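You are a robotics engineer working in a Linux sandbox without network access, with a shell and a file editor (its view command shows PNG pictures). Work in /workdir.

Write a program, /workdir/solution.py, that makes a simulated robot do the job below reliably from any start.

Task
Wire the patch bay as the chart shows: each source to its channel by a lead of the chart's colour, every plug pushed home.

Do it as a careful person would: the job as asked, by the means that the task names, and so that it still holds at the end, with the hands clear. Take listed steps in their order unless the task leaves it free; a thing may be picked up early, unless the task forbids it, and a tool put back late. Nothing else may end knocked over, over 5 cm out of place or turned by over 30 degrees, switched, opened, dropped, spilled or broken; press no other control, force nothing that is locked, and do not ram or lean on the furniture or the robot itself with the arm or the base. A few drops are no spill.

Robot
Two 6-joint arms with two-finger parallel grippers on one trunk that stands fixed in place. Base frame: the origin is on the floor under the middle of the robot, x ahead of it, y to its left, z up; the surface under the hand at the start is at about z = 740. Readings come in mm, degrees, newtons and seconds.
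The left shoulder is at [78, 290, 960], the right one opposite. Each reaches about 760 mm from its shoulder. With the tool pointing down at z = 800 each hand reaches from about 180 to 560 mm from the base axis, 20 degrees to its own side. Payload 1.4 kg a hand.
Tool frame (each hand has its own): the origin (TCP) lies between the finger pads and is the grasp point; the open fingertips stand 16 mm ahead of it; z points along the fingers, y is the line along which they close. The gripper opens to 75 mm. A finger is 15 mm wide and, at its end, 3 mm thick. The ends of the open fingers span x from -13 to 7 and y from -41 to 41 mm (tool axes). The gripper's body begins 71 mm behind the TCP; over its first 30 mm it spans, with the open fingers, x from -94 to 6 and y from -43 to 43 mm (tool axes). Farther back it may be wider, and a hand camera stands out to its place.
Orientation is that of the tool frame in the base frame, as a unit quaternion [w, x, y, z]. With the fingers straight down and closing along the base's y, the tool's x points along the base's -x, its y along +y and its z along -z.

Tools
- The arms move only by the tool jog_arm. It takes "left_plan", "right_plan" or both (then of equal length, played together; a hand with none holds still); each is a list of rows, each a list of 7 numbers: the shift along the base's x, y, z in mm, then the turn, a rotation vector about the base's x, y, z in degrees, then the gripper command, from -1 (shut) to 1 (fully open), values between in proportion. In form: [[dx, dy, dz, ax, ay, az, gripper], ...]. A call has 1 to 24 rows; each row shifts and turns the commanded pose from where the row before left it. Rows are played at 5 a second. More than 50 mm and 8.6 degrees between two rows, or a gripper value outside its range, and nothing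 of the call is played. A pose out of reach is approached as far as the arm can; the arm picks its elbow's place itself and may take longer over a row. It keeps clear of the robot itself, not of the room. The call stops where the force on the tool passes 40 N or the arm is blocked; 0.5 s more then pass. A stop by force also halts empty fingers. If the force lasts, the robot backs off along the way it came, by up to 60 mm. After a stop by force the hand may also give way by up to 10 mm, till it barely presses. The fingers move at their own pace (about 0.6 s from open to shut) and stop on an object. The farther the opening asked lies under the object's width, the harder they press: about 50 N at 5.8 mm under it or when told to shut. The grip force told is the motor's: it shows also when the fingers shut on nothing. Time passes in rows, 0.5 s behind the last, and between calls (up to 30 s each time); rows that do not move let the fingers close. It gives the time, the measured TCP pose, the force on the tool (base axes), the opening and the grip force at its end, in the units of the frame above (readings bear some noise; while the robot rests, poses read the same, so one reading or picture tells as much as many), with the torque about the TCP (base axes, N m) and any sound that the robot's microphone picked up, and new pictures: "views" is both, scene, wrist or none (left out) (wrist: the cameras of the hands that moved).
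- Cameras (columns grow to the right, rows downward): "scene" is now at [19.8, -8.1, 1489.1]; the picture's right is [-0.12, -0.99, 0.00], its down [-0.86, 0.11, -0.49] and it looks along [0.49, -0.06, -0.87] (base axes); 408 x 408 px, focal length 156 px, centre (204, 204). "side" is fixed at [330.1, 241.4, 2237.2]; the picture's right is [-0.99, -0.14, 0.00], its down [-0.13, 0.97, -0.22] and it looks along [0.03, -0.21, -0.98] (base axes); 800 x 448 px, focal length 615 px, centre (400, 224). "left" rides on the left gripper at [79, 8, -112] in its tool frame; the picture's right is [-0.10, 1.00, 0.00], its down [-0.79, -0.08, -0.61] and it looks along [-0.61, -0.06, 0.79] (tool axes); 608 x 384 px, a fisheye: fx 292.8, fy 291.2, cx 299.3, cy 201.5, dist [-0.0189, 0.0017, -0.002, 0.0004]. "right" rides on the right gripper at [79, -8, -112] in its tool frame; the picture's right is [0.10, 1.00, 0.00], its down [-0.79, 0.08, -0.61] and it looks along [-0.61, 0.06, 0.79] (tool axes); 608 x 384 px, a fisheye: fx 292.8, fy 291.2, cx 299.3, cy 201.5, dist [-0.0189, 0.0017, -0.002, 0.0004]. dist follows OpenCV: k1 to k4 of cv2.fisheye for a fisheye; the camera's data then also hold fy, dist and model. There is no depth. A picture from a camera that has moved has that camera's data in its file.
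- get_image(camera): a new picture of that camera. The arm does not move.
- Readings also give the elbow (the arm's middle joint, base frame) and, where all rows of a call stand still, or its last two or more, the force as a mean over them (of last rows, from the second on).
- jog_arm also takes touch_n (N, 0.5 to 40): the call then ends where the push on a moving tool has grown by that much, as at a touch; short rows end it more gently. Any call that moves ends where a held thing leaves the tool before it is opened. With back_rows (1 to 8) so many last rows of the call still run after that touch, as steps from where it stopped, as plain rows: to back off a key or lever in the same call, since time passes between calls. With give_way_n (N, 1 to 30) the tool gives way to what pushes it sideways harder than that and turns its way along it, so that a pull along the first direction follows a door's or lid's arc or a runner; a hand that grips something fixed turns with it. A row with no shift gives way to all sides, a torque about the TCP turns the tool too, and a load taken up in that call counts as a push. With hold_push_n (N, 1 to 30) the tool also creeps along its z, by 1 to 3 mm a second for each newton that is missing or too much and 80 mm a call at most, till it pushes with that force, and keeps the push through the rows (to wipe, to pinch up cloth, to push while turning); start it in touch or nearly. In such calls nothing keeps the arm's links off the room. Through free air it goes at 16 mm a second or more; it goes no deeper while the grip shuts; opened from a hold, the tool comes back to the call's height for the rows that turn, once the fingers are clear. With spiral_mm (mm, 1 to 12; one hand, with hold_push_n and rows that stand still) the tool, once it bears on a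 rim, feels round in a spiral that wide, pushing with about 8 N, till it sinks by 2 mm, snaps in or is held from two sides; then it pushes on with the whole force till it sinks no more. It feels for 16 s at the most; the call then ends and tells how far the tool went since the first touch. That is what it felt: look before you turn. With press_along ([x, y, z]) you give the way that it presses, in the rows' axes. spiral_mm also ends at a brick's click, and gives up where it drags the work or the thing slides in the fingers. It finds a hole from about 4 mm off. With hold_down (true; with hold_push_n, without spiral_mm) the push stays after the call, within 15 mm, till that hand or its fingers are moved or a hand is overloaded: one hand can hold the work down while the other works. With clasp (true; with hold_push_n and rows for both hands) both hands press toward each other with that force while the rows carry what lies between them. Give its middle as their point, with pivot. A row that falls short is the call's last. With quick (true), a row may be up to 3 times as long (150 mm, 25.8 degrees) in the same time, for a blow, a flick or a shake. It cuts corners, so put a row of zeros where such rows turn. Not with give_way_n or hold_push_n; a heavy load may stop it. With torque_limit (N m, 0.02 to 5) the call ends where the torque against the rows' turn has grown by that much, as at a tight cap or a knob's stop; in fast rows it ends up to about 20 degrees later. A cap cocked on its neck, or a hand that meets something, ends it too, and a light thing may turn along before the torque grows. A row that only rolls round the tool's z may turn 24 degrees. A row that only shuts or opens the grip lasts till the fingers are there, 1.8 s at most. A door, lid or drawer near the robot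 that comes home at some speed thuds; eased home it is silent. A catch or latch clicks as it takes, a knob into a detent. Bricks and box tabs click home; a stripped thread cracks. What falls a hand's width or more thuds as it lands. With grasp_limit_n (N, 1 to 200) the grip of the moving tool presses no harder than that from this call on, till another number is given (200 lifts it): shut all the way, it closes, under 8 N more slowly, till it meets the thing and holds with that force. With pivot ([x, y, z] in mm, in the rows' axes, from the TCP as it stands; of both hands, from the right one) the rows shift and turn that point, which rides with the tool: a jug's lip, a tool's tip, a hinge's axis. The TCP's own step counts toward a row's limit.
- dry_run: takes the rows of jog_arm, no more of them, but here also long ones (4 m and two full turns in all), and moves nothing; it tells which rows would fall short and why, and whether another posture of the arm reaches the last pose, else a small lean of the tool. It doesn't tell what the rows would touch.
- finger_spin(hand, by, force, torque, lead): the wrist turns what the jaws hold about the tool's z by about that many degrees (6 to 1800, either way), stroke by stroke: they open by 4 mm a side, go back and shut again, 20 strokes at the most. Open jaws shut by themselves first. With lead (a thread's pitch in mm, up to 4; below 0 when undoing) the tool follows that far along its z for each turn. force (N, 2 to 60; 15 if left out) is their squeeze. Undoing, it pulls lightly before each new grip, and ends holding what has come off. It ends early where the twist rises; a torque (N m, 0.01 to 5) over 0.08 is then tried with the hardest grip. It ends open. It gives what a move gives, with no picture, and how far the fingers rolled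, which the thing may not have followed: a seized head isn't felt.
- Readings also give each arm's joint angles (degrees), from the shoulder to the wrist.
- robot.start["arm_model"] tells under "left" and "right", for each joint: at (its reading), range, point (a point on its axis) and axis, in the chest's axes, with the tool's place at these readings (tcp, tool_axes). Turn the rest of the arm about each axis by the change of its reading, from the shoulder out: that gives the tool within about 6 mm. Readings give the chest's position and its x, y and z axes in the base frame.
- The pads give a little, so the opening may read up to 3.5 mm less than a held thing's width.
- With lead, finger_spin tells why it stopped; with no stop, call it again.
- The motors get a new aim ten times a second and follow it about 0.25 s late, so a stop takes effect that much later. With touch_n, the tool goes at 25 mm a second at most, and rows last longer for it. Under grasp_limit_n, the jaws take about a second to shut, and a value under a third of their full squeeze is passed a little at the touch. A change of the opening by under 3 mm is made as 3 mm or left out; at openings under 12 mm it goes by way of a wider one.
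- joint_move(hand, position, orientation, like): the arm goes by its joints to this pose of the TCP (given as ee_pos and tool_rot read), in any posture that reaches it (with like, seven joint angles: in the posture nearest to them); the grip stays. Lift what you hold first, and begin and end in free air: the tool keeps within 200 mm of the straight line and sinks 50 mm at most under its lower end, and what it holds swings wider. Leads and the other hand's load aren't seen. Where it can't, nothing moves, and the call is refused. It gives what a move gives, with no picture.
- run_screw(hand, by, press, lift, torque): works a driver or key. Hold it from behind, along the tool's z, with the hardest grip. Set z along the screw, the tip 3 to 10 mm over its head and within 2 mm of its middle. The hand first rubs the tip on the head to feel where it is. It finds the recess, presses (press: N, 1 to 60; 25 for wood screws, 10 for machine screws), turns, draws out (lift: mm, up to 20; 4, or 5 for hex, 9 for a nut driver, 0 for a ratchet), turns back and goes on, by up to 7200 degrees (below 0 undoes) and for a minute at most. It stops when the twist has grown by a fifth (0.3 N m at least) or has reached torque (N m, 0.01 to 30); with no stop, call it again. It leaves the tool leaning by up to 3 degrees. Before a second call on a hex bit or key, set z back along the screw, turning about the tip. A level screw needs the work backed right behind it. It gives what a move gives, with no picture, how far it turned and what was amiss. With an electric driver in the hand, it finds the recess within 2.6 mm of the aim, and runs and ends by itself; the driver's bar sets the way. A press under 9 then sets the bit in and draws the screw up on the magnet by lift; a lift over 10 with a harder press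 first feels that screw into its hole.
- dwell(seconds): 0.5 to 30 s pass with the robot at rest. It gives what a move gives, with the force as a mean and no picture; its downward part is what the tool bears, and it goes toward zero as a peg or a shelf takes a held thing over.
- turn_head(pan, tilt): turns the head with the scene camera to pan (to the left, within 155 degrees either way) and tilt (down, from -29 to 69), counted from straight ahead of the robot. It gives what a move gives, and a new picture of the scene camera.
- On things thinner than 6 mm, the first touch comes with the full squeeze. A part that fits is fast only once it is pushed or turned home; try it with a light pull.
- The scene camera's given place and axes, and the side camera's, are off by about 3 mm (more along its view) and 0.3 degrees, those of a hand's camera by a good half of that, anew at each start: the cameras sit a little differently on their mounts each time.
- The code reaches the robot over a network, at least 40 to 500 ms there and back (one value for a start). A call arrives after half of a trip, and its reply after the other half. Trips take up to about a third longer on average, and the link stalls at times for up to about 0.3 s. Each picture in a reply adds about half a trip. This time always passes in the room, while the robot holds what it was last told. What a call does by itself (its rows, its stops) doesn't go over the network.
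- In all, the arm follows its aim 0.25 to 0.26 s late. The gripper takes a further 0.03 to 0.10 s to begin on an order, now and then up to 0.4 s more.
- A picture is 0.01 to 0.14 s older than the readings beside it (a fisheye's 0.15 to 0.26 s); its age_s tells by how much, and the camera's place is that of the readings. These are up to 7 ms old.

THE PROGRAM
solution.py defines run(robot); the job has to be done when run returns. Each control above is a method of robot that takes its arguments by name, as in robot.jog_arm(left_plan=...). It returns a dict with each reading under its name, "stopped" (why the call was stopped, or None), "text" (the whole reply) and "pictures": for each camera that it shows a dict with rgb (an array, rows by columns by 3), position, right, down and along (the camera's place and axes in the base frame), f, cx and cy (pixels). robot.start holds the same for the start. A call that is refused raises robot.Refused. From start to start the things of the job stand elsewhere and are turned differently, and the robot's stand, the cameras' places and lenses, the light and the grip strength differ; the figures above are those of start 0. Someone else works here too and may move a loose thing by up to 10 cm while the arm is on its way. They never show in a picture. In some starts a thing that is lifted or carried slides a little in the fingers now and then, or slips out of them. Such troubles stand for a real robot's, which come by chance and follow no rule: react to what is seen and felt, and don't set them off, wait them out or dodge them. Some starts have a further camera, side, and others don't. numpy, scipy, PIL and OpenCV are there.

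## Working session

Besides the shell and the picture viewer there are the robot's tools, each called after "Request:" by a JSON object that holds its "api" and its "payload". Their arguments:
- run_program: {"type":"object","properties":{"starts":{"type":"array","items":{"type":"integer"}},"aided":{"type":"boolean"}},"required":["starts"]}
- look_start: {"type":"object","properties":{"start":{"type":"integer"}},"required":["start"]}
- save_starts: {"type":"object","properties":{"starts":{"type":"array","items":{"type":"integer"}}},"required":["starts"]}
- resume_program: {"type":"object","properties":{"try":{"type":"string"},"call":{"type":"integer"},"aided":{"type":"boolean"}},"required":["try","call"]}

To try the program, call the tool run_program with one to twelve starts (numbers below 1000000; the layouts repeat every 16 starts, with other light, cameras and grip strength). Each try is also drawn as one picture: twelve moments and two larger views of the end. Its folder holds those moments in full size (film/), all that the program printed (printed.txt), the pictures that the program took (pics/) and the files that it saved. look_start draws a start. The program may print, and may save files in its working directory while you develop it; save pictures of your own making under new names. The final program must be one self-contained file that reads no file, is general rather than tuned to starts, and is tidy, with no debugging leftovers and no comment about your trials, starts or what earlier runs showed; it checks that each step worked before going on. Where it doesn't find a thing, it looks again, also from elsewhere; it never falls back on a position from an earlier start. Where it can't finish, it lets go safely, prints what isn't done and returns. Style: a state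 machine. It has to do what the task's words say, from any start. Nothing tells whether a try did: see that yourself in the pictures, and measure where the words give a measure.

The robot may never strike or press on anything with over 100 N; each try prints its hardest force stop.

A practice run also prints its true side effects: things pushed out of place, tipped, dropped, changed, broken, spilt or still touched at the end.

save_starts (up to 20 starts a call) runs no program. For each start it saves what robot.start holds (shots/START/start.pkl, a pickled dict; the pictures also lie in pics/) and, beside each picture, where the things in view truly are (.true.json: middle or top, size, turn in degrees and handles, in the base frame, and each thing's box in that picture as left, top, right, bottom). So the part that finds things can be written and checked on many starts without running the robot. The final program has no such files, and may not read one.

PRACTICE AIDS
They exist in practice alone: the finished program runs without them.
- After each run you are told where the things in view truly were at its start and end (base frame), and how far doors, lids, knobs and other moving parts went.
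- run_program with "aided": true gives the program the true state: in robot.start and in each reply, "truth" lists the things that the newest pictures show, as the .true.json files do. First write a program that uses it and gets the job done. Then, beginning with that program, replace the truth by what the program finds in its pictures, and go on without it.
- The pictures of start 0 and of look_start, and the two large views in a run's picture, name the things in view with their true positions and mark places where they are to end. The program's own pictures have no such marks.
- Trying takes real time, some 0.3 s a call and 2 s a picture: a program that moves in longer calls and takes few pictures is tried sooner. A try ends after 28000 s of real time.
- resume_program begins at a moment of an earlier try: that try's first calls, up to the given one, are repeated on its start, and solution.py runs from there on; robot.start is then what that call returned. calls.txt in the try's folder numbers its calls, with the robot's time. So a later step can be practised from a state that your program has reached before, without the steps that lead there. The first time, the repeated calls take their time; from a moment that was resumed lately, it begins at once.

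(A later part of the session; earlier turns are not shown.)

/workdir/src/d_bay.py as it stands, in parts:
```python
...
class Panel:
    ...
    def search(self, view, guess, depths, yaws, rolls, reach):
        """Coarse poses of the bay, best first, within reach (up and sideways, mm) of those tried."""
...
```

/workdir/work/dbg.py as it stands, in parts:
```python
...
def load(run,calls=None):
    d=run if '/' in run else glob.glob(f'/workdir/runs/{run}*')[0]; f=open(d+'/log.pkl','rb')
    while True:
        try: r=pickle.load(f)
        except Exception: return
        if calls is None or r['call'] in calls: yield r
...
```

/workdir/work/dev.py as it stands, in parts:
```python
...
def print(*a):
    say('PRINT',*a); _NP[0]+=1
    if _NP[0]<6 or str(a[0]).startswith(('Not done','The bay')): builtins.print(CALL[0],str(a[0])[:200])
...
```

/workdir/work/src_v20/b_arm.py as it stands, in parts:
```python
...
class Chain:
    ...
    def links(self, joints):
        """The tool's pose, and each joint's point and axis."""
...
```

```bash
cd /workdir && timeout 300 python3 - <<'E'
exec(open('/workdir/work/dbg.py').read())
import re
for run in ('020_start0','020_start7','020_start11'):
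    a=collections.defaultdict(list); b={}; f=False
    for l in open('runs/%s/out.txt'%run):
        f|='STATE inspect' in l
        m=re.search(r'DEPTH (\d+) ([\d.]+)',l)
        if m:
            if f: a[int(m[1])].append(round(float(m[2]),1))
            else: b[int(m[1])]=round(float(m[2]),1)
    print(run,'; '.join('%d: %s|%s'%(j,b.get(j),a[j]) for j in range(18)))
for run in ('020_start0','020_start3','020_start5','020_start7','020_start11','020_start12'):
    arms=None
    for r in load(run):
        if r['kind']=='state' and arms is None:
            job=pickle.loads(zlib.decompress(r['blob'])); arms={a.hand:a for a in job.arms}
            c=arms['right'].chain
            if run=='020_start0':
                print(c.low,c.high)
                for q in (110,120,130,140,150,160,170,180): j=c.zero.copy(); j[2]=q; P=c.links(j)[1]; print(q,np.linalg.norm(P[3]-P[1]).round(1),end='; ')
        if r['kind']=='call' and r['reading'][2]>135 and 'pick' in r['who']: print(run[4:],r['call'],r['hand'][0],r['who'][-3:],r['reading'].round(),(r['aim']-r['reading']).round(1),r['pose'].origin.round())
E
```

```text
020_start0 0: 31.6|[30.6, 30.5]; 1: 30.5|[30.4, 29.1, 29.7]; 2: 29.6|[30.7, 29.9, 29.6]; 3: 31.0|[30.4, 30.6, 28.4, 29.7]; 4: 30.1|[31.2, 29.3, 29.3]; 5: 31.3|[30.6, 30.6, 28.8, 29.6]; 6: 29.9|[30.3, 28.0, 29.1]; 7: 31.4|[30.2, 29.9, 29.0]; 8: 29.9|[30.8, 28.8]; 9: 31.8|[32.1, 29.8]; 10: 30.9|[30.5, 30.1, 29.4]; 11: 30.6|[30.4, 31.0, 30.0]; 12: 30.4|[30.2, 30.2, 30.4, 28.9]; 13: 31.0|[30.2, 30.4, 29.7]; 14: 28.4|[28.8, 28.5, 28.8, 27.7]; 15: 30.6|[30.0, 29.6, 30.2]; 16: 29.5|[28.7, 27.5, 28.7]; 17: 29.8|[30.8, 29.5]
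020_start7 0: 31.3|[30.8, 30.6]; 1: 31.4|[29.7, 29.7, 30.1]; 2: 29.8|[30.1, 28.7, 29.9]; 3: 31.1|[30.7, 29.8, 28.4, 29.7]; 4: 30.2|[31.1, 29.1, 29.3]; 5: 30.7|[30.6, 29.8, 29.6, 30.1]; 6: 30.1|[30.8, 28.7, 29.5]; 7: None|[]; 8: 30.7|[30.3, 29.2]; 9: 31.5|[31.2, 30.1]; 10: 30.7|[29.1, 30.3, 28.9]; 11: 30.9|[30.0, 30.3]; 12: 30.8|[30.6, 25.5, 29.9, 30.6]; 13: 30.6|[30.2, 29.7, 30.1]; 14: 30.4|[30.7, 30.1, 29.8, 30.1]; 15: 30.5|[29.9, 29.8, 30.0]; 16: 30.4|[30.5, 29.5, 29.7]; 17: 30.4|[29.7, 29.0]
020_start11 0: 31.0|[30.0, 30.4]; 1: 31.1|[30.1, 29.6, 29.7]; 2: 30.3|[30.4, 29.5, 29.8]; 3: 31.0|[30.5, 29.6, 28.5, 29.8]; 4: 29.8|[31.1, 29.6, 30.3]; 5: 31.5|[30.5, 30.3, 29.6, 30.1]; 6: 29.6|[30.4, 28.6, 29.0]; 7: 30.2|[30.4, 29.2, 28.8]; 8: 30.0|[30.7, 29.1]; 9: 30.7|[31.0, 29.8]; 10: 31.6|[30.2, 30.9, 30.2]; 11: 30.5|[30.4, 30.1, 30.0]; 12: 31.7|[30.1, 29.6, 30.3, 29.7]; 13: 29.9|[30.1, 30.1]; 14: 31.9|[30.4, 30.4, 31.7, 29.4]; 15: 29.3|[30.2, 29.9, 30.0]; 16: 30.2|[30.5, 29.2, 31.3]; 17: 29.9|[30.7, 30.7]
[-148.  -88.    2.  -88.    2. -118.] [173. 118. 175.  88. 178. 118.]
110 344.7; 120 309.9; 130 272.8; 140 233.6; 150 192.7; 160 150.3; 170 106.9; 180 62.9; start0 54 r ['pick_state', 'pick', 'settle'] [ 40.  26. 136. -19.  65. -30.] [ 0.7  1.1  0.4 -0.7  1.   0.7] [312. -24. 771.]
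start0 55 r ['pick', 'move', 'follow'] [ 41.  28. 136. -22.  65. -29.] [ 0.5  2.4  0.2 -2.2  0.6  0.1] [309. -24. 758.]
start0 56 r ['pick_state', 'pick', 'press'] [ 40.  28. 137. -23.  65. -29.] [-0.2  1.7  0.2  1.1  1.4 -0.5] [311. -22. 760.]
start0 57 r ['pick_state', 'pick', 'grip'] [ 40.  28. 137. -23.  65. -29.] [-0.1  1.7  0.2  1.1  1.4 -0.3] [313. -23. 760.]
start0 79 r ['travel', 'move', 'follow'] [ -19.   12.  140.   34.   48. -106.] [-0.1  0.8  0.9 -1.1  0.6 -0.3] [ 288. -296.  801.]
start0 80 r ['pick_state', 'pick', 'settle'] [ -21.   18.  143.   27.   48. -110.] [ 0.7  1.   0.6 -1.1 -1.   0. ] [ 280. -303.  772.]
start0 81 r ['pick', 'move', 'follow'] [ -21.   22.  143.   23.   47. -106.] [ 0.8  1.1  0.8 -2.1 -0.9  1. ] [ 277. -300.  757.]
start0 82 r ['pick_state', 'pick', 'press'] [ -21.   22.  143.   23.   47. -106.] [ 0.1  1.3  0.7 -1.4  1.8 -0.1] [ 277. -299.  758.]
start0 83 r ['pick_state', 'pick', 'grip'] [ -21.   22.  143.   23.   47. -106.] [ 0.2  1.3  0.7 -1.   1.9  0.2] [ 280. -300.  758.]
start0 84 r ['pick_state', 'pick', 'follow'] [ -18.   10.  141.   36.   48. -103.] [ 0.9 -1.2 -0.5 -0.1  0.8  0.7] [ 277. -291.  805.]
start0 162 r ['pick_state', 'pick', 'settle'] [ 33.  25. 138. -22.  66. -28.] [ 0.8  1.4  0.2 -0.9  0.9  0.7] [344. -64. 770.]
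start0 163 r ['pick', 'move', 'follow'] [ 33.  29. 137. -25.  65. -27.] [ 0.8  1.8 -1.1 -1.5 -0.6  0.4] [347. -61. 757.]
start0 164 r ['pick_state', 'pick', 'press'] [ 33.  29. 137. -25.  65. -27.] [ 0.7  1.9  0.3  0.7  1.3 -0.5] [346. -56. 760.]
start0 165 r ['pick_state', 'pick', 'grip'] [ 33.  29. 137. -26.  66. -27.] [ 0.7  2.   0.2  0.9  0.7 -0.3] [348. -57. 760.]
start0 219 r ['travel', 'move', 'follow'] [ 36.  19. 137. -18.  72. -20.] [ 0.4  1.3  0.2 -0.6 -0.5 -0.5] [348. -55. 802.]
start0 220 r ['pick_state', 'pick', 'settle'] [ 37.  22. 143. -29.  77. -16.] [ 0.7  1.3  0.1 -0.6  0.7 -0.6] [337. -66. 774.]
start0 221 r ['pick', 'move', 'follow'] [ 36.  26. 144. -33.  76. -16.] [ 0.   1.9 -0.5 -0.9 -0.3 -0.4] [333. -70. 757.]
start0 222 r ['pick_state', 'pick', 'press'] [ 36.  26. 144. -33.  76. -16.] [ 0.4  1.8  0.2  1.2  0.8 -0.6] [334. -64. 760.]
start0 223 r ['pick_state', 'pick', 'grip'] [ 36.  26. 144. -33.  75. -16.] [ 0.3  1.8 -0.   1.4  1.7 -0.6] [331. -63. 759.]
start0 224 r ['pick_state', 'pick', 'follow'] [ 37.  16. 140. -19.  77. -13.] [ 0.7 -0.8 -1.5  1.1  0.9  0.7] [340. -59. 803.]
start0 291 r ['travel', 'move', 'follow'] [ 37.  20. 135. -15.  66. -28.] [-0.1  1.1  0.  -0.2 -0.6 -0.3] [334. -41. 799.]
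start0 292 r ['pick_state', 'pick', 'settle'] [ 37.  25. 140. -25.  70. -22.] [ 0.6  0.9 -0.3  0.4  0.5  0.7] [330. -46. 770.]
start0 293 r ['pick', 'move', 'follow'] [ 37.  29. 138. -28.  69. -25.] [-0.1  1.4 -1.8 -0.1 -0.9 -0.5] [337. -44. 758.]
start0 294 r ['pick_state', 'pick', 'press'] [ 37.  29. 138. -27.  69. -25.] [-0.5  1.5  0.3  1.3  0.6 -0.4] [336. -40. 760.]
start0 295 r ['pick_state', 'pick', 'grip'] [ 37.  29. 138. -28.  68. -25.] [-0.4  1.4 -0.1  1.7  1.7 -0.6] [333. -39. 759.]
start0 420 r ['pick_state', 'pick', 'settle'] [ 27.  23. 137.  24. 130.  99.] [ 0.5  1.   0.1 -0.5  1.2  0.6] [ 311. -260.  769.]
start0 421 r ['pick', 'move', 'follow'] [ 26.  25. 137.  21. 131.  99.] [-0.3  1.8  0.1 -1.5  1.2  1. ] [ 312. -263.  756.]
start0 422 r ['pick_state', 'pick', 'press'] [ 26.  25. 137.  21. 131.  99.] [-0.9  1.4  0.3 -0.8 -1.6  0.6] [ 314. -265.  758.]
start0 423 r ['pick_state', 'pick', 'grip'] [ 26.  25. 137.  22. 130.  99.] [-0.8  1.4  0.1 -1.7 -1.2  0.8] [ 309. -267.  758.]
start0 424 r ['pick_state', 'pick', 'follow'] [ 24.  15. 135.  31. 130.  94.] [-0.5 -1.  -0.8  0.3 -0.7 -0.7] [ 318. -270.  802.]
start0 445 l ['travel', 'move', 'follow'] [  3.  11. 143.  22.  51. -91.] [ 0.4 -0.2 -0.1  0.9 -1.4 -0.7] [295. 215. 795.]
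start0 446 l ['pick_state', 'pick', 'settle'] [  1.  18. 145.  15.  51. -92.] [ 0.4 -0.5  0.   1.2 -1.3  0.4] [289. 223. 762.]
start0 447 l ['pick', 'move', 'follow'] [  1.  21. 145.  13.  50. -94.] [-0.3  0.7  0.  -1.2 -1.6 -1.4] [284. 221. 755.]
start0 448 l ['pick_state', 'pick', 'press'] [  0.  21. 145.  13.  50. -94.] [ 0.1  0.3  0.2 -0.3  2.  -0.5] [284. 220. 756.]
start0 449 l ['pick_state', 'pick', 'grip'] [  0.  21. 145.  13.  50. -94.] [-0.   0.3  0.1 -0.5  1.9 -0.7] [283. 220. 756.]
start0 450 l ['pick_state', 'pick', 'follow'] [  3.  10. 143.  25.  52. -88.] [ 0.4 -1.7 -1.3  1.   0.3  0.3] [285. 213. 798.]
start3 79 r ['travel', 'move', 'follow'] [  5.  15. 138.  15.  49. -73.] [-0.4  1.   0.1 -0.2 -0.9 -0.8] [ 334. -197.  800.]
start3 80 r ['pick_state', 'pick', 'settle'] [  4.  18. 146.   1.  50. -65.] [ 0.1  1.1  0.2 -0.3 -1.1  0.2] [ 318. -203.  767.]
start3 81 r ['pick', 'move', 'follow'] [  3.  22. 146.  -2.  49. -68.] [-0.1  1.6  0.2 -1.9 -0.1 -1.2] [ 315. -202.  755.]
start3 82 r ['pick_state', 'pick', 'press'] [  3.  22. 146.  -2.  49. -68.] [0.1 1.4 0.4 0.1 1.7 0.1] [ 319. -201.  757.]
start3 83 r ['pick_state', 'pick', 'grip'] [  4.  22. 146.  -2.  49. -68.] [ 0.1  1.4  0.3  0.7  1.5 -0. ] [ 321. -201.  757.]
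start3 84 r ['pick_state', 'pick', 'follow'] [  6.  10. 144.  10.  51. -63.] [ 0.3 -0.8 -0.9  0.6  0.6  0.3] [ 322. -194.  801.]
start3 394 r ['pick_state', 'pick', 'settle'] [ 16.  24. 135.  22. 134.  96.] [ 0.5  0.6  1.7 -1.7  0.2  0.3] [ 336. -305.  770.]
start3 395 r ['pick', 'move', 'follow'] [ 15.  27. 136.  19. 133.  93.] [-0.5  0.9  1.9 -2.6 -1.9 -1. ] [ 336. -307.  757.]
start3 396 r ['pick_state', 'pick', 'press'] [ 15.  27. 136.  19. 133.  93.] [-0.6  0.9  1.9 -1.7 -1.   0.2] [ 335. -307.  757.]
start3 397 r ['pick_state', 'pick', 'grip'] [ 15.  27. 135.  19. 133.  93.] [-0.6  0.8  2.1 -1.8 -0.9  0.1] [ 336. -307.  757.]
start3 462 r ['travel', 'move', 'follow'] [ 15.  16. 136.  16. 132.  77.] [-0.   0.7  1.  -0.4  0.6  0.5] [ 363. -296.  802.]
start3 463 r ['pick_state', 'pick', 'settle'] [ 16.  21. 139.   8. 130.  73.] [ 0.5  1.   0.8 -0.2 -1.1  0.4] [ 354. -293.  770.]
start3 464 r ['pick', 'move', 'follow'] [ 16.  25. 139.   5. 133.  77.] [ 0.3  1.1  1.2 -1.6 -0.   1. ] [ 354. -296.  756.]
start3 465 r ['pick_state', 'pick', 'press'] [ 16.  25. 139.   5. 133.  77.] [ 0.6  1.4  1.   0.2 -1.9  1.1] [ 357. -297.  757.]
start3 466 r ['pick_state', 'pick', 'grip'] [ 16.  25. 139.   6. 133.  77.] [ 0.5  1.4  0.9 -0.2 -1.9  1.2] [ 353. -298.  757.]
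start3 467 r ['pick_state', 'pick', 'follow'] [ 14.  16. 136.  16. 130.  72.] [-0.6 -1.7  0.   0.7 -1.3 -0.8] [ 366. -298.  802.]
start3 620 l ['travel', 'move', 'follow'] [ 11.  11. 146.   0. 123.  53.] [ 1.2  0.6  0.5 -0.5  1.5  0.5] [356. 309. 799.]
start3 621 l ['pick_state', 'pick', 'settle'] [ 14.  17. 149.  -9. 124.  54.] [ 1.   0.6  0.7 -0.7 -0.1  0.7] [349. 300. 768.]
start3 622 l ['pick', 'move', 'follow'] [ 14.  21. 149. -13. 124.  54.] [ 0.8  2.   0.5 -2.6  0.6  0.8] [348. 299. 756.]
start3 623 l ['pick_state', 'pick', 'press'] [ 14.  21. 149. -13. 125.  53.] [ 0.1  1.   0.7  0.4 -0.5  0.8] [351. 301. 759.]
start3 624 l ['pick_state', 'pick', 'grip'] [ 14.  21. 149. -13. 125.  54.] [ 0.1  1.   0.7  0.1 -0.7  0.6] [349. 302. 758.]
start3 625 l ['pick_state', 'pick', 'follow'] [ 12.  11. 147.  -1. 123.  49.] [-0.  -1.3 -0.5  0.5 -0.2 -0.6] [356. 307. 797.]
start7 81 r ['pick_state', 'pick', 'settle'] [ -6.  23. 137.  18.  48. -84.] [ 0.   0.6  0.3 -0.2  0.9  0.9] [ 337. -241.  767.]
start7 82 r ['pick', 'move', 'follow'] [ -6.  25. 138.  15.  49. -83.] [ 0.4  1.8  0.  -1.1  0.8  0.4] [ 333. -240.  756.]
start7 83 r ['pick_state', 'pick', 'press'] [ -6.  25. 138.  16.  49. -84.] [ 0.4  1.   0.6 -0.3  0.3 -0.7] [ 332. -240.  756.]
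start7 84 r ['pick_state', 'pick', 'grip'] [ -6.  25. 138.  15.  49. -84.] [ 0.4  1.   0.4  0.3  0.3 -0.5] [ 337. -240.  756.]
start7 85 r ['pick_state', 'pick', 'follow'] [ -4.  16. 136.  25.  48. -80.] [ 0.5 -1.2 -1.   1.1 -0.9  0.3] [ 336. -230.  798.]
start7 134 l ['travel', 'move', 'follow'] [  5.   5. 151.  -3.  55. -52.] [-0.1  0.7  0.6 -1.  -0.5 -0.2] [320. 220. 802.]
start7 135 l ['pick_state', 'pick', 'settle'] [  2.  12. 155. -14.  56. -52.] [-0.3  0.8  0.4 -0.7  1.  -0.5] [313. 232. 771.]
start7 136 l ['pick', 'move', 'follow'] [  3.  16. 156. -18.  56. -48.] [ 0.6  2.2  0.3 -2.4  0.7  0.2] [310. 231. 757.]
start7 137 l ['pick_state', 'pick', 'press'] [  3.  16. 156. -18.  56. -48.] [0.5 1.3 0.4 0.2 0.1 0.6] [314. 232. 758.]
start7 138 l ['pick_state', 'pick', 'grip'] [  3.  16. 156. -19.  57. -48.] [ 0.4  1.3  0.4  0.7 -0.2  0.6] [317. 234. 759.]
start7 139 l ['pick_state', 'pick', 'follow'] [  5.   3. 152.  -3.  56. -46.] [ 0.2 -1.  -0.8  0.7 -1.2  0.3] [317. 221. 801.]
start7 150 l ['pick_state', 'pick', 'settle'] [ -2.  22. 135.  19.  49. -86.] [ 0.3  1.1  0.4 -0.4 -1.1  0.7] [334. 245. 770.]
start7 151 l ['pick', 'move', 'follow'] [ -3.  26. 136.  16.  48. -89.] [-0.1  1.6  0.3 -1.4 -0.5 -0.8] [328. 244. 755.]
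start7 152 l ['pick_state', 'pick', 'press'] [ -3.  26. 136.  16.  48. -89.] [-0.3  1.4  0.7 -0.7  1.8 -0.6] [328. 242. 756.]
start7 153 l ['pick_state', 'pick', 'grip'] [ -3.  26. 136.  16.  48. -89.] [-0.2  1.5  0.7 -0.3  1.8 -0.5] [331. 242. 757.]
start7 555 l ['travel', 'move', 'follow'] [-18.  11. 147. -22.  82.  -8.] [-0.3  0.9  0.6 -1.1 -0.8 -1. ] [384. 401. 802.]
start7 556 l ['pick_state', 'pick', 'settle'] [-17.  18. 151. -33.  84.  -6.] [ 0.3  1.2  0.5 -1.5 -1.1 -1.1] [373. 397. 772.]
start7 557 l ['pick', 'move', 'follow'] [-17.  22. 152. -39.  85.  -6.] [ 0.2  2.3 -0.2 -2.2 -1.5 -1.3] [371. 396. 756.]
start7 558 l ['pick_state', 'pick', 'press'] [-17.  22. 153. -39.  84.  -6.] [ 0.4  1.8  0.4  0.4 -1.  -0.9] [374. 398. 759.]
start7 559 l ['pick_state', 'pick', 'grip'] [-17.  22. 153. -39.  84.  -6.] [ 0.4  1.7  0.4  0.6 -0.9 -0.7] [375. 398. 759.]
start7 560 l ['pick_state', 'pick', 'follow'] [-17.  11. 148. -22.  86.  -3.] [ 0.4 -1.5 -0.8  0.5  0.4  0.4] [383. 402. 799.]
start11 109 r ['travel', 'move', 'follow'] [ 34.  19. 136. -11.  63. -30.] [ 0.4  0.7  0.6 -0.9 -0.5 -0.5] [331. -51. 802.]
start11 110 r ['pick_state', 'pick', 'settle'] [ 35.  23. 142. -22.  65. -23.] [ 0.3  0.8  0.3 -0.6 -0.7  0.7] [322. -59. 772.]
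start11 111 r ['pick', 'move', 'follow'] [ 35.  26. 142. -25.  65. -26.] [ 0.2  1.3  0.3 -1.5 -0.7 -0.5] [318. -58. 757.]
start11 112 r ['pick_state', 'pick', 'press'] [ 35.  26. 142. -25.  65. -26.] [ 0.   1.3  0.5  0.8  1.  -0.2] [320. -55. 759.]
start11 113 r ['pick_state', 'pick', 'grip'] [ 35.  26. 142. -25.  64. -26.] [-0.   1.4  0.3  0.8  2.  -0.6] [315. -53. 759.]
start11 114 r ['pick_state', 'pick', 'follow'] [ 36.  17. 139. -12.  67. -22.] [ 0.3 -1.4 -1.   1.1  0.5  0.8] [322. -50. 800.]
start11 239 r ['travel', 'move', 'follow'] [-21.   8. 149.  -1. 124.  57.] [-0.8  0.7  0.3  0.7  0.5  0.7] [ 299. -458.  800.]
start11 240 r ['pick_state', 'pick', 'settle'] [-21.  14. 153. -12. 122.  54.] [-0.9  0.7  0.8 -0.1 -1.5  0.5] [ 293. -453.  773.]
start11 241 r ['pick', 'move', 'follow'] [-22.  18. 155. -18. 122.  51.] [-0.9  1.3  0.2 -0.3 -1.3 -0.6] [ 283. -453.  758.]
start11 242 r ['pick_state', 'pick', 'press'] [-21.  18. 155. -18. 122.  51.] [-0.4  1.   0.7  1.3 -1.9 -0.3] [ 286. -454.  759.]
start11 243 r ['pick_state', 'pick', 'grip'] [-21.  18. 155. -18. 122.  50.] [-0.4  1.2  0.5  1.3 -2.1 -0.1] [ 284. -454.  759.]
start11 244 r ['pick_state', 'pick', 'follow'] [-24.   5. 151.  -4. 120.  49.] [-0.4 -1.  -1.1  2.4 -0.8 -0.6] [ 294. -467.  806.]
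start11 299 r ['travel', 'move', 'follow'] [-22.   5. 151.  -4. 123.  51.] [-0.8  1.1  0.4  0.1  0.3  0.3] [ 299. -460.  808.]
start11 300 r ['pick_state', 'pick', 'settle'] [-22.  12. 154. -15. 122.  48.] [-0.8  1.1  0.2  0.5 -1.1 -0.8] [ 293. -459.  780.]
start11 301 r ['pick', 'move', 'follow'] [-22.  18. 156. -21. 120.  47.] [-1.1  1.6 -0.4  0.  -1.1 -0.3] [ 285. -454.  758.]
start11 302 r ['pick_state', 'pick', 'press'] [-22.  18. 156. -21. 121.  47.] [-0.9  1.5  0.4  0.9  0.   0.2] [ 287. -454.  758.]
start11 303 r ['pick_state', 'pick', 'grip'] [-22.  18. 156. -20. 121.  47.] [-1.1  1.5  0.3  0.7 -0.5 -0.1] [ 285. -455.  759.]
start11 304 r ['pick_state', 'pick', 'follow'] [-24.   4. 152.  -5. 119.  45.] [-1.3 -0.6 -1.1  1.3 -1.  -0.6] [ 290. -463.  805.]
start11 359 r ['travel', 'move', 'follow'] [ 35.  17. 139. -15.  71. -17.] [ 1.   0.5  1.3 -1.3  0.6 -0.2] [335. -54. 803.]
start11 360 r ['pick_state', 'pick', 'settle'] [ 37.  22. 143. -26.  74. -13.] [ 0.8  1.   1.6 -0.8  0.6 -0.2] [328. -53. 779.]
start11 361 r ['pick', 'move', 'follow'] [ 38.  26. 144. -34.  76. -12.] [0.8 1.5 1.7 2.3 0.6 1.6] [337. -48. 770.]
start11 362 r ['pick_state', 'pick', 'press'] [ 37.  26. 144. -35.  76. -12.] [0.3 1.4 1.8 1.3 0.3 0.1] [338. -49. 770.]
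start11 363 r ['pick_state', 'pick', 'grip'] [ 38.  26. 144. -36.  77. -12.] [ 0.2  1.4  1.9  2.6 -0.1  0.2] [344. -48. 773.]
start11 364 r ['pick_state', 'pick', 'grip'] [ 37.  26. 145. -36.  76. -12.] [0.5 1.3 1.7 2.4 1.1 0.4] [340. -47. 772.]
start11 370 r ['travel', 'move', 'follow'] [ 39.  19. 138. -18.  78.  -9.] [-0.1  0.6  1.5 -1.3  0.  -0.1] [332. -43. 798.]
start11 371 r ['pick_state', 'pick', 'settle'] [ 41.  22. 144. -28.  81.  -4.] [ 0.4  1.   1.3 -1.  -0.2  1.1] [321. -52. 772.]
start11 372 r ['pick', 'move', 'follow'] [ 41.  26. 143. -33.  81.  -3.] [ 0.6  1.2  0.1 -0.7 -0.   1.2] [328. -43. 763.]
start11 373 r ['pick_state', 'pick', 'press'] [ 41.  27. 143. -33.  81.  -3.] [0.5 1.2 1.3 1.1 0.7 1. ] [329. -41. 764.]
start11 374 r ['pick_state', 'pick', 'grip'] [ 41.  27. 143. -35.  82.  -3.] [0.5 1.3 1.3 3.4 0.1 1.1] [338. -37. 770.]
start11 375 r ['pick_state', 'pick', 'grip'] [ 41.  27. 143. -33.  82.  -3.] [0.5 0.7 0.9 1.2 0.4 1.1] [327. -44. 759.]
start12 110 l ['pick_state', 'pick', 'settle'] [ 45.  27. 136. -25.  77. -12.] [ 0.4  1.   0.6 -0.9  0.7  0.7] [324.  13. 770.]
start12 111 l ['pick', 'move', 'follow'] [ 44.  29. 136. -27.  77. -12.] [-0.3  2.5 -1.1 -3.2  0.7  0.4] [323.  16. 758.]
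start12 112 l ['pick_state', 'pick', 'press'] [ 44.  29. 136. -27.  77. -11.] [-0.3  1.5  0.9  0.6  0.2  0.4] [326.  13. 761.]
start12 113 l ['pick_state', 'pick', 'grip'] [ 44.  29. 136. -27.  77. -11.] [-0.   1.5  0.9  0.7 -0.1  0.5] [330.  16. 761.]
start12 123 l ['travel', 'move', 'follow'] [ 38.  17. 138. -16.  68. -26.] [-0.8  0.9  0.7 -1.  -1.4 -0.7] [327.  47. 801.]
start12 124 l ['pick_state', 'pick', 'settle'] [ 37.  22. 143. -26.  68. -25.] [ 0.3  1.1  0.3 -0.7 -1.  -0.6] [319.  60. 771.]
start12 125 l ['pick', 'move', 'follow'] [ 37.  25. 143. -28.  67. -25.] [-0.2  2.5 -1.1 -3.2 -0.3 -0.2] [316.  62. 757.]
start12 126 l ['pick_state', 'pick', 'press'] [ 37.  25. 143. -28.  67. -25.] [ 0.   1.5  0.6  0.6 -0.5  0.4] [320.  60. 760.]
start12 127 l ['pick_state', 'pick', 'grip'] [ 37.  25. 143. -28.  67. -25.] [-0.   1.6  0.6  0.6 -0.5  0.4] [320.  59. 760.]
start12 128 l ['pick_state', 'pick', 'follow'] [ 38.  16. 139. -15.  70. -22.] [ 0.4 -1.2 -0.7  0.5  0.8  0.9] [324.  50. 801.]
start12 323 r ['travel', 'move', 'follow'] [ 22.  13. 139.  21. 134.  82.] [ 0.   1.4  0.6 -1.5  0.8  0.2] [ 334. -268.  801.]
start12 324 r ['pick_state', 'pick', 'settle'] [ 25.  21. 140.  15. 134.  84.] [ 0.4  1.4  0.7 -1.7  0.9  0.4] [ 332. -258.  769.]
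start12 325 r ['pick', 'move', 'follow'] [ 25.  23. 141.  11. 133.  81.] [-0.4  2.3  0.7 -3.5 -1.1 -0.6] [ 329. -259.  756.]
start12 326 r ['pick_state', 'pick', 'press'] [ 25.  23. 141.  11. 133.  81.] [-0.3  1.8  0.8 -1.4 -2.  -0.4] [ 329. -259.  756.]
start12 327 r ['pick_state', 'pick', 'grip'] [ 25.  23. 141.  10. 132.  81.] [-0.2  1.9  0.8 -0.6 -1.6 -0.5] [ 332. -257.  756.]
start12 328 r ['pick_state', 'pick', 'follow'] [ 22.  13. 138.  21. 133.  78.] [-0.4 -0.7 -0.7  0.   1.  -0.5] [ 338. -265.  803.]
start12 338 r ['travel', 'move', 'follow'] [ 19.  13. 139.  16. 133.  76.] [ 0.4  1.5  0.5 -1.2  1.   0.4] [ 350. -280.  801.]
start12 339 r ['pick_state', 'pick', 'settle'] [ 22.  20. 142.   8. 132.  75.] [-0.4  1.4  0.4 -1.1 -0.9 -0.9] [ 340. -265.  768.]
start12 340 r ['pick', 'move', 'follow'] [ 22.  23. 142.   5. 133.  74.] [-0.6  2.2  0.4 -2.3  1.3 -0.3] [ 338. -265.  755.]
start12 341 r ['pick_state', 'pick', 'press'] [ 22.  23. 142.   5. 133.  74.] [ 0.2  1.8  0.6 -0.8 -1.7 -0.6] [ 340. -268.  756.]
start12 342 r ['pick_state', 'pick', 'grip'] [ 22.  23. 142.   4. 132.  73.] [ 0.1  1.8  0.4  0.3 -1.2 -0.6] [ 345. -263.  756.]
start12 343 r ['pick_state', 'pick', 'follow'] [ 20.  13. 139.  17. 131.  71.] [-0.5 -0.7 -0.7 -0.1 -0.8 -0.6] [ 346. -273.  802.]
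start12 353 r ['travel', 'move', 'follow'] [ 15.   4. 151.   6. 130.  63.] [ 0.3  1.   1.1 -2.1  1.   0.2] [ 319. -302.  802.]
start12 354 r ['pick_state', 'pick', 'settle'] [ 19.  12. 155.  -4. 130.  63.] [-0.4  1.5  0.4 -1.7 -1.  -0.7] [ 307. -290.  770.]
start12 355 r ['pick', 'move', 'follow'] [ 18.  16. 155.  -8. 129.  65.] [-0.2  2.6  0.8 -3.9 -0.8  1. ] [ 307. -291.  756.]
start12 356 r ['pick_state', 'pick', 'press'] [ 18.  16. 155.  -8. 129.  65.] [-0.4  1.9  0.5 -0.9 -1.7  0.5] [ 306. -291.  756.]
start12 357 r ['pick_state', 'pick', 'grip'] [ 18.  16. 155.  -8. 129.  65.] [-0.3  2.   0.5 -1.1 -1.8  0.6] [ 305. -292.  756.]
start12 358 r ['pick_state', 'pick', 'follow'] [ 16.   3. 152.   5. 129.  60.] [-0.2 -0.5 -0.9  0.7 -0.7 -0.3] [ 320. -296.  804.]
start12 368 r ['travel', 'move', 'follow'] [ 18.  11. 142.   6. 130.  62.] [ 0.4  1.4  0.4 -0.9  1.1  0.6] [ 360. -276.  802.]
start12 369 r ['pick_state', 'pick', 'settle'] [ 21.  17. 147.  -4. 129.  63.] [ 0.3  1.6  0.4 -1.4 -1.   0.4] [ 347. -266.  770.]
start12 370 r ['pick', 'move', 'follow'] [ 20.  21. 147.  -8. 129.  59.] [-0.5  2.9  0.1 -2.5 -0.8 -0.2] [ 342. -267.  756.]
start12 371 r ['pick_state', 'pick', 'press'] [ 20.  21. 148.  -8. 129.  59.] [-0.4  2.   0.5 -0.4  0.1 -0.3] [ 342. -265.  755.]
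start12 372 r ['pick_state', 'pick', 'grip'] [ 20.  21. 148.  -8. 129.  59.] [-0.4  1.9  0.5 -0.3  0.  -0.4] [ 343. -265.  755.]
start12 373 r ['pick_state', 'pick', 'follow'] [ 18.  10. 144.   5. 129.  57.] [-0.2 -0.2 -0.8  0.2  1.1 -0.3] [ 356. -274.  805.]
start12 383 r ['travel', 'move', 'follow'] [ 12.   6. 148.  12. 132.  73.] [ 0.1  1.6  0.5 -1.1  1.   0.6] [ 316. -319.  802.]
start12 384 r ['pick_state', 'pick', 'settle'] [ 16.  14. 151.   4. 133.  76.] [ 0.2  1.6  0.4 -1.5  0.8  0.4] [ 309. -305.  769.]
start12 385 r ['pick', 'move', 'follow'] [ 16.  18. 151.  -0. 132.  73.] [-0.4  2.8  0.2 -2.8 -1.4 -0.2] [ 307. -308.  756.]
start12 386 r ['pick_state', 'pick', 'press'] [ 16.  18. 152.  -1. 132.  72.] [ 0.2  2.1  0.3 -0.6 -1.9 -0.3] [ 307. -308.  756.]
start12 387 r ['pick_state', 'pick', 'grip'] [ 16.  18. 152.  -2. 132.  72.] [-0.   2.   0.2  0.4 -1.5 -0.4] [ 314. -304.  757.]
start12 388 r ['pick_state', 'pick', 'follow'] [ 14.   5. 149.  13. 131.  70.] [-0.7 -0.1 -1.3  0.4 -1.  -0.9] [ 317. -312.  804.]
start12 435 l ['travel', 'move', 'follow'] [ 31.  11. 145.  -9.  57. -42.] [ 0.1  1.1  0.6 -1.1 -0.7  0.1] [297.  91. 801.]
start12 436 l ['pick_state', 'pick', 'settle'] [ 28.  17. 148. -16.  56. -46.] [-0.6  1.   0.4 -0.6 -1.2 -0.5] [292. 106. 771.]
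start12 437 l ['pick', 'move', 'follow'] [ 28.  21. 149. -22.  55. -46.] [-0.3  1.1  0.3 -0.1 -0.2 -0.3] [297. 104. 758.]
start12 438 l ['pick_state', 'pick', 'press'] [ 28.  21. 149. -23.  55. -46.] [0.  1.4 0.4 0.9 1.4 0.5] [298. 100. 760.]
start12 439 l ['pick_state', 'pick', 'grip'] [ 28.  22. 149. -24.  55. -45.] [-0.   1.2  0.2  2.4  0.9  0.3] [301.  99. 760.]
start12 440 l ['pick_state', 'pick', 'follow'] [ 30.  10. 146.  -8.  58. -41.] [ 0.4 -1.1 -1.5  1.6  0.7  0.9] [295.  97. 801.]
start12 495 r ['travel', 'move', 'follow'] [ -5.   6. 149.   8. 131.  67.] [ 0.4  1.2  0.6 -0.8  1.   1. ] [ 307. -395.  801.]
start12 496 r ['pick_state', 'pick', 'settle'] [ -2.  13. 152.  -0. 132.  70.] [-0.5  1.5  0.4 -1.3  0.8  0.3] [ 301. -380.  771.]
start12 497 r ['pick', 'move', 'follow'] [ -2.  18. 152.  -5. 132.  67.] [-0.7  1.9  0.6 -2.7  0.6 -1.1] [ 300. -380.  755.]
start12 498 r ['pick_state', 'pick', 'press'] [ -2.  18. 152.  -5. 132.  67.] [ 0.1  1.9  0.4 -0.6 -1.6  0.5] [ 298. -383.  756.]
start12 499 r ['pick_state', 'pick', 'grip'] [ -2.  18. 152.  -5. 131.  68.] [-0.   1.8  0.4  0.1 -1.3  0.2] [ 304. -381.  757.]
start12 500 r ['pick_state', 'pick', 'follow'] [ -4.   5. 149.  10. 130.  64.] [-0.8 -0.5 -0.4 -0.2 -0.9 -0.7] [ 306. -389.  805.]
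```

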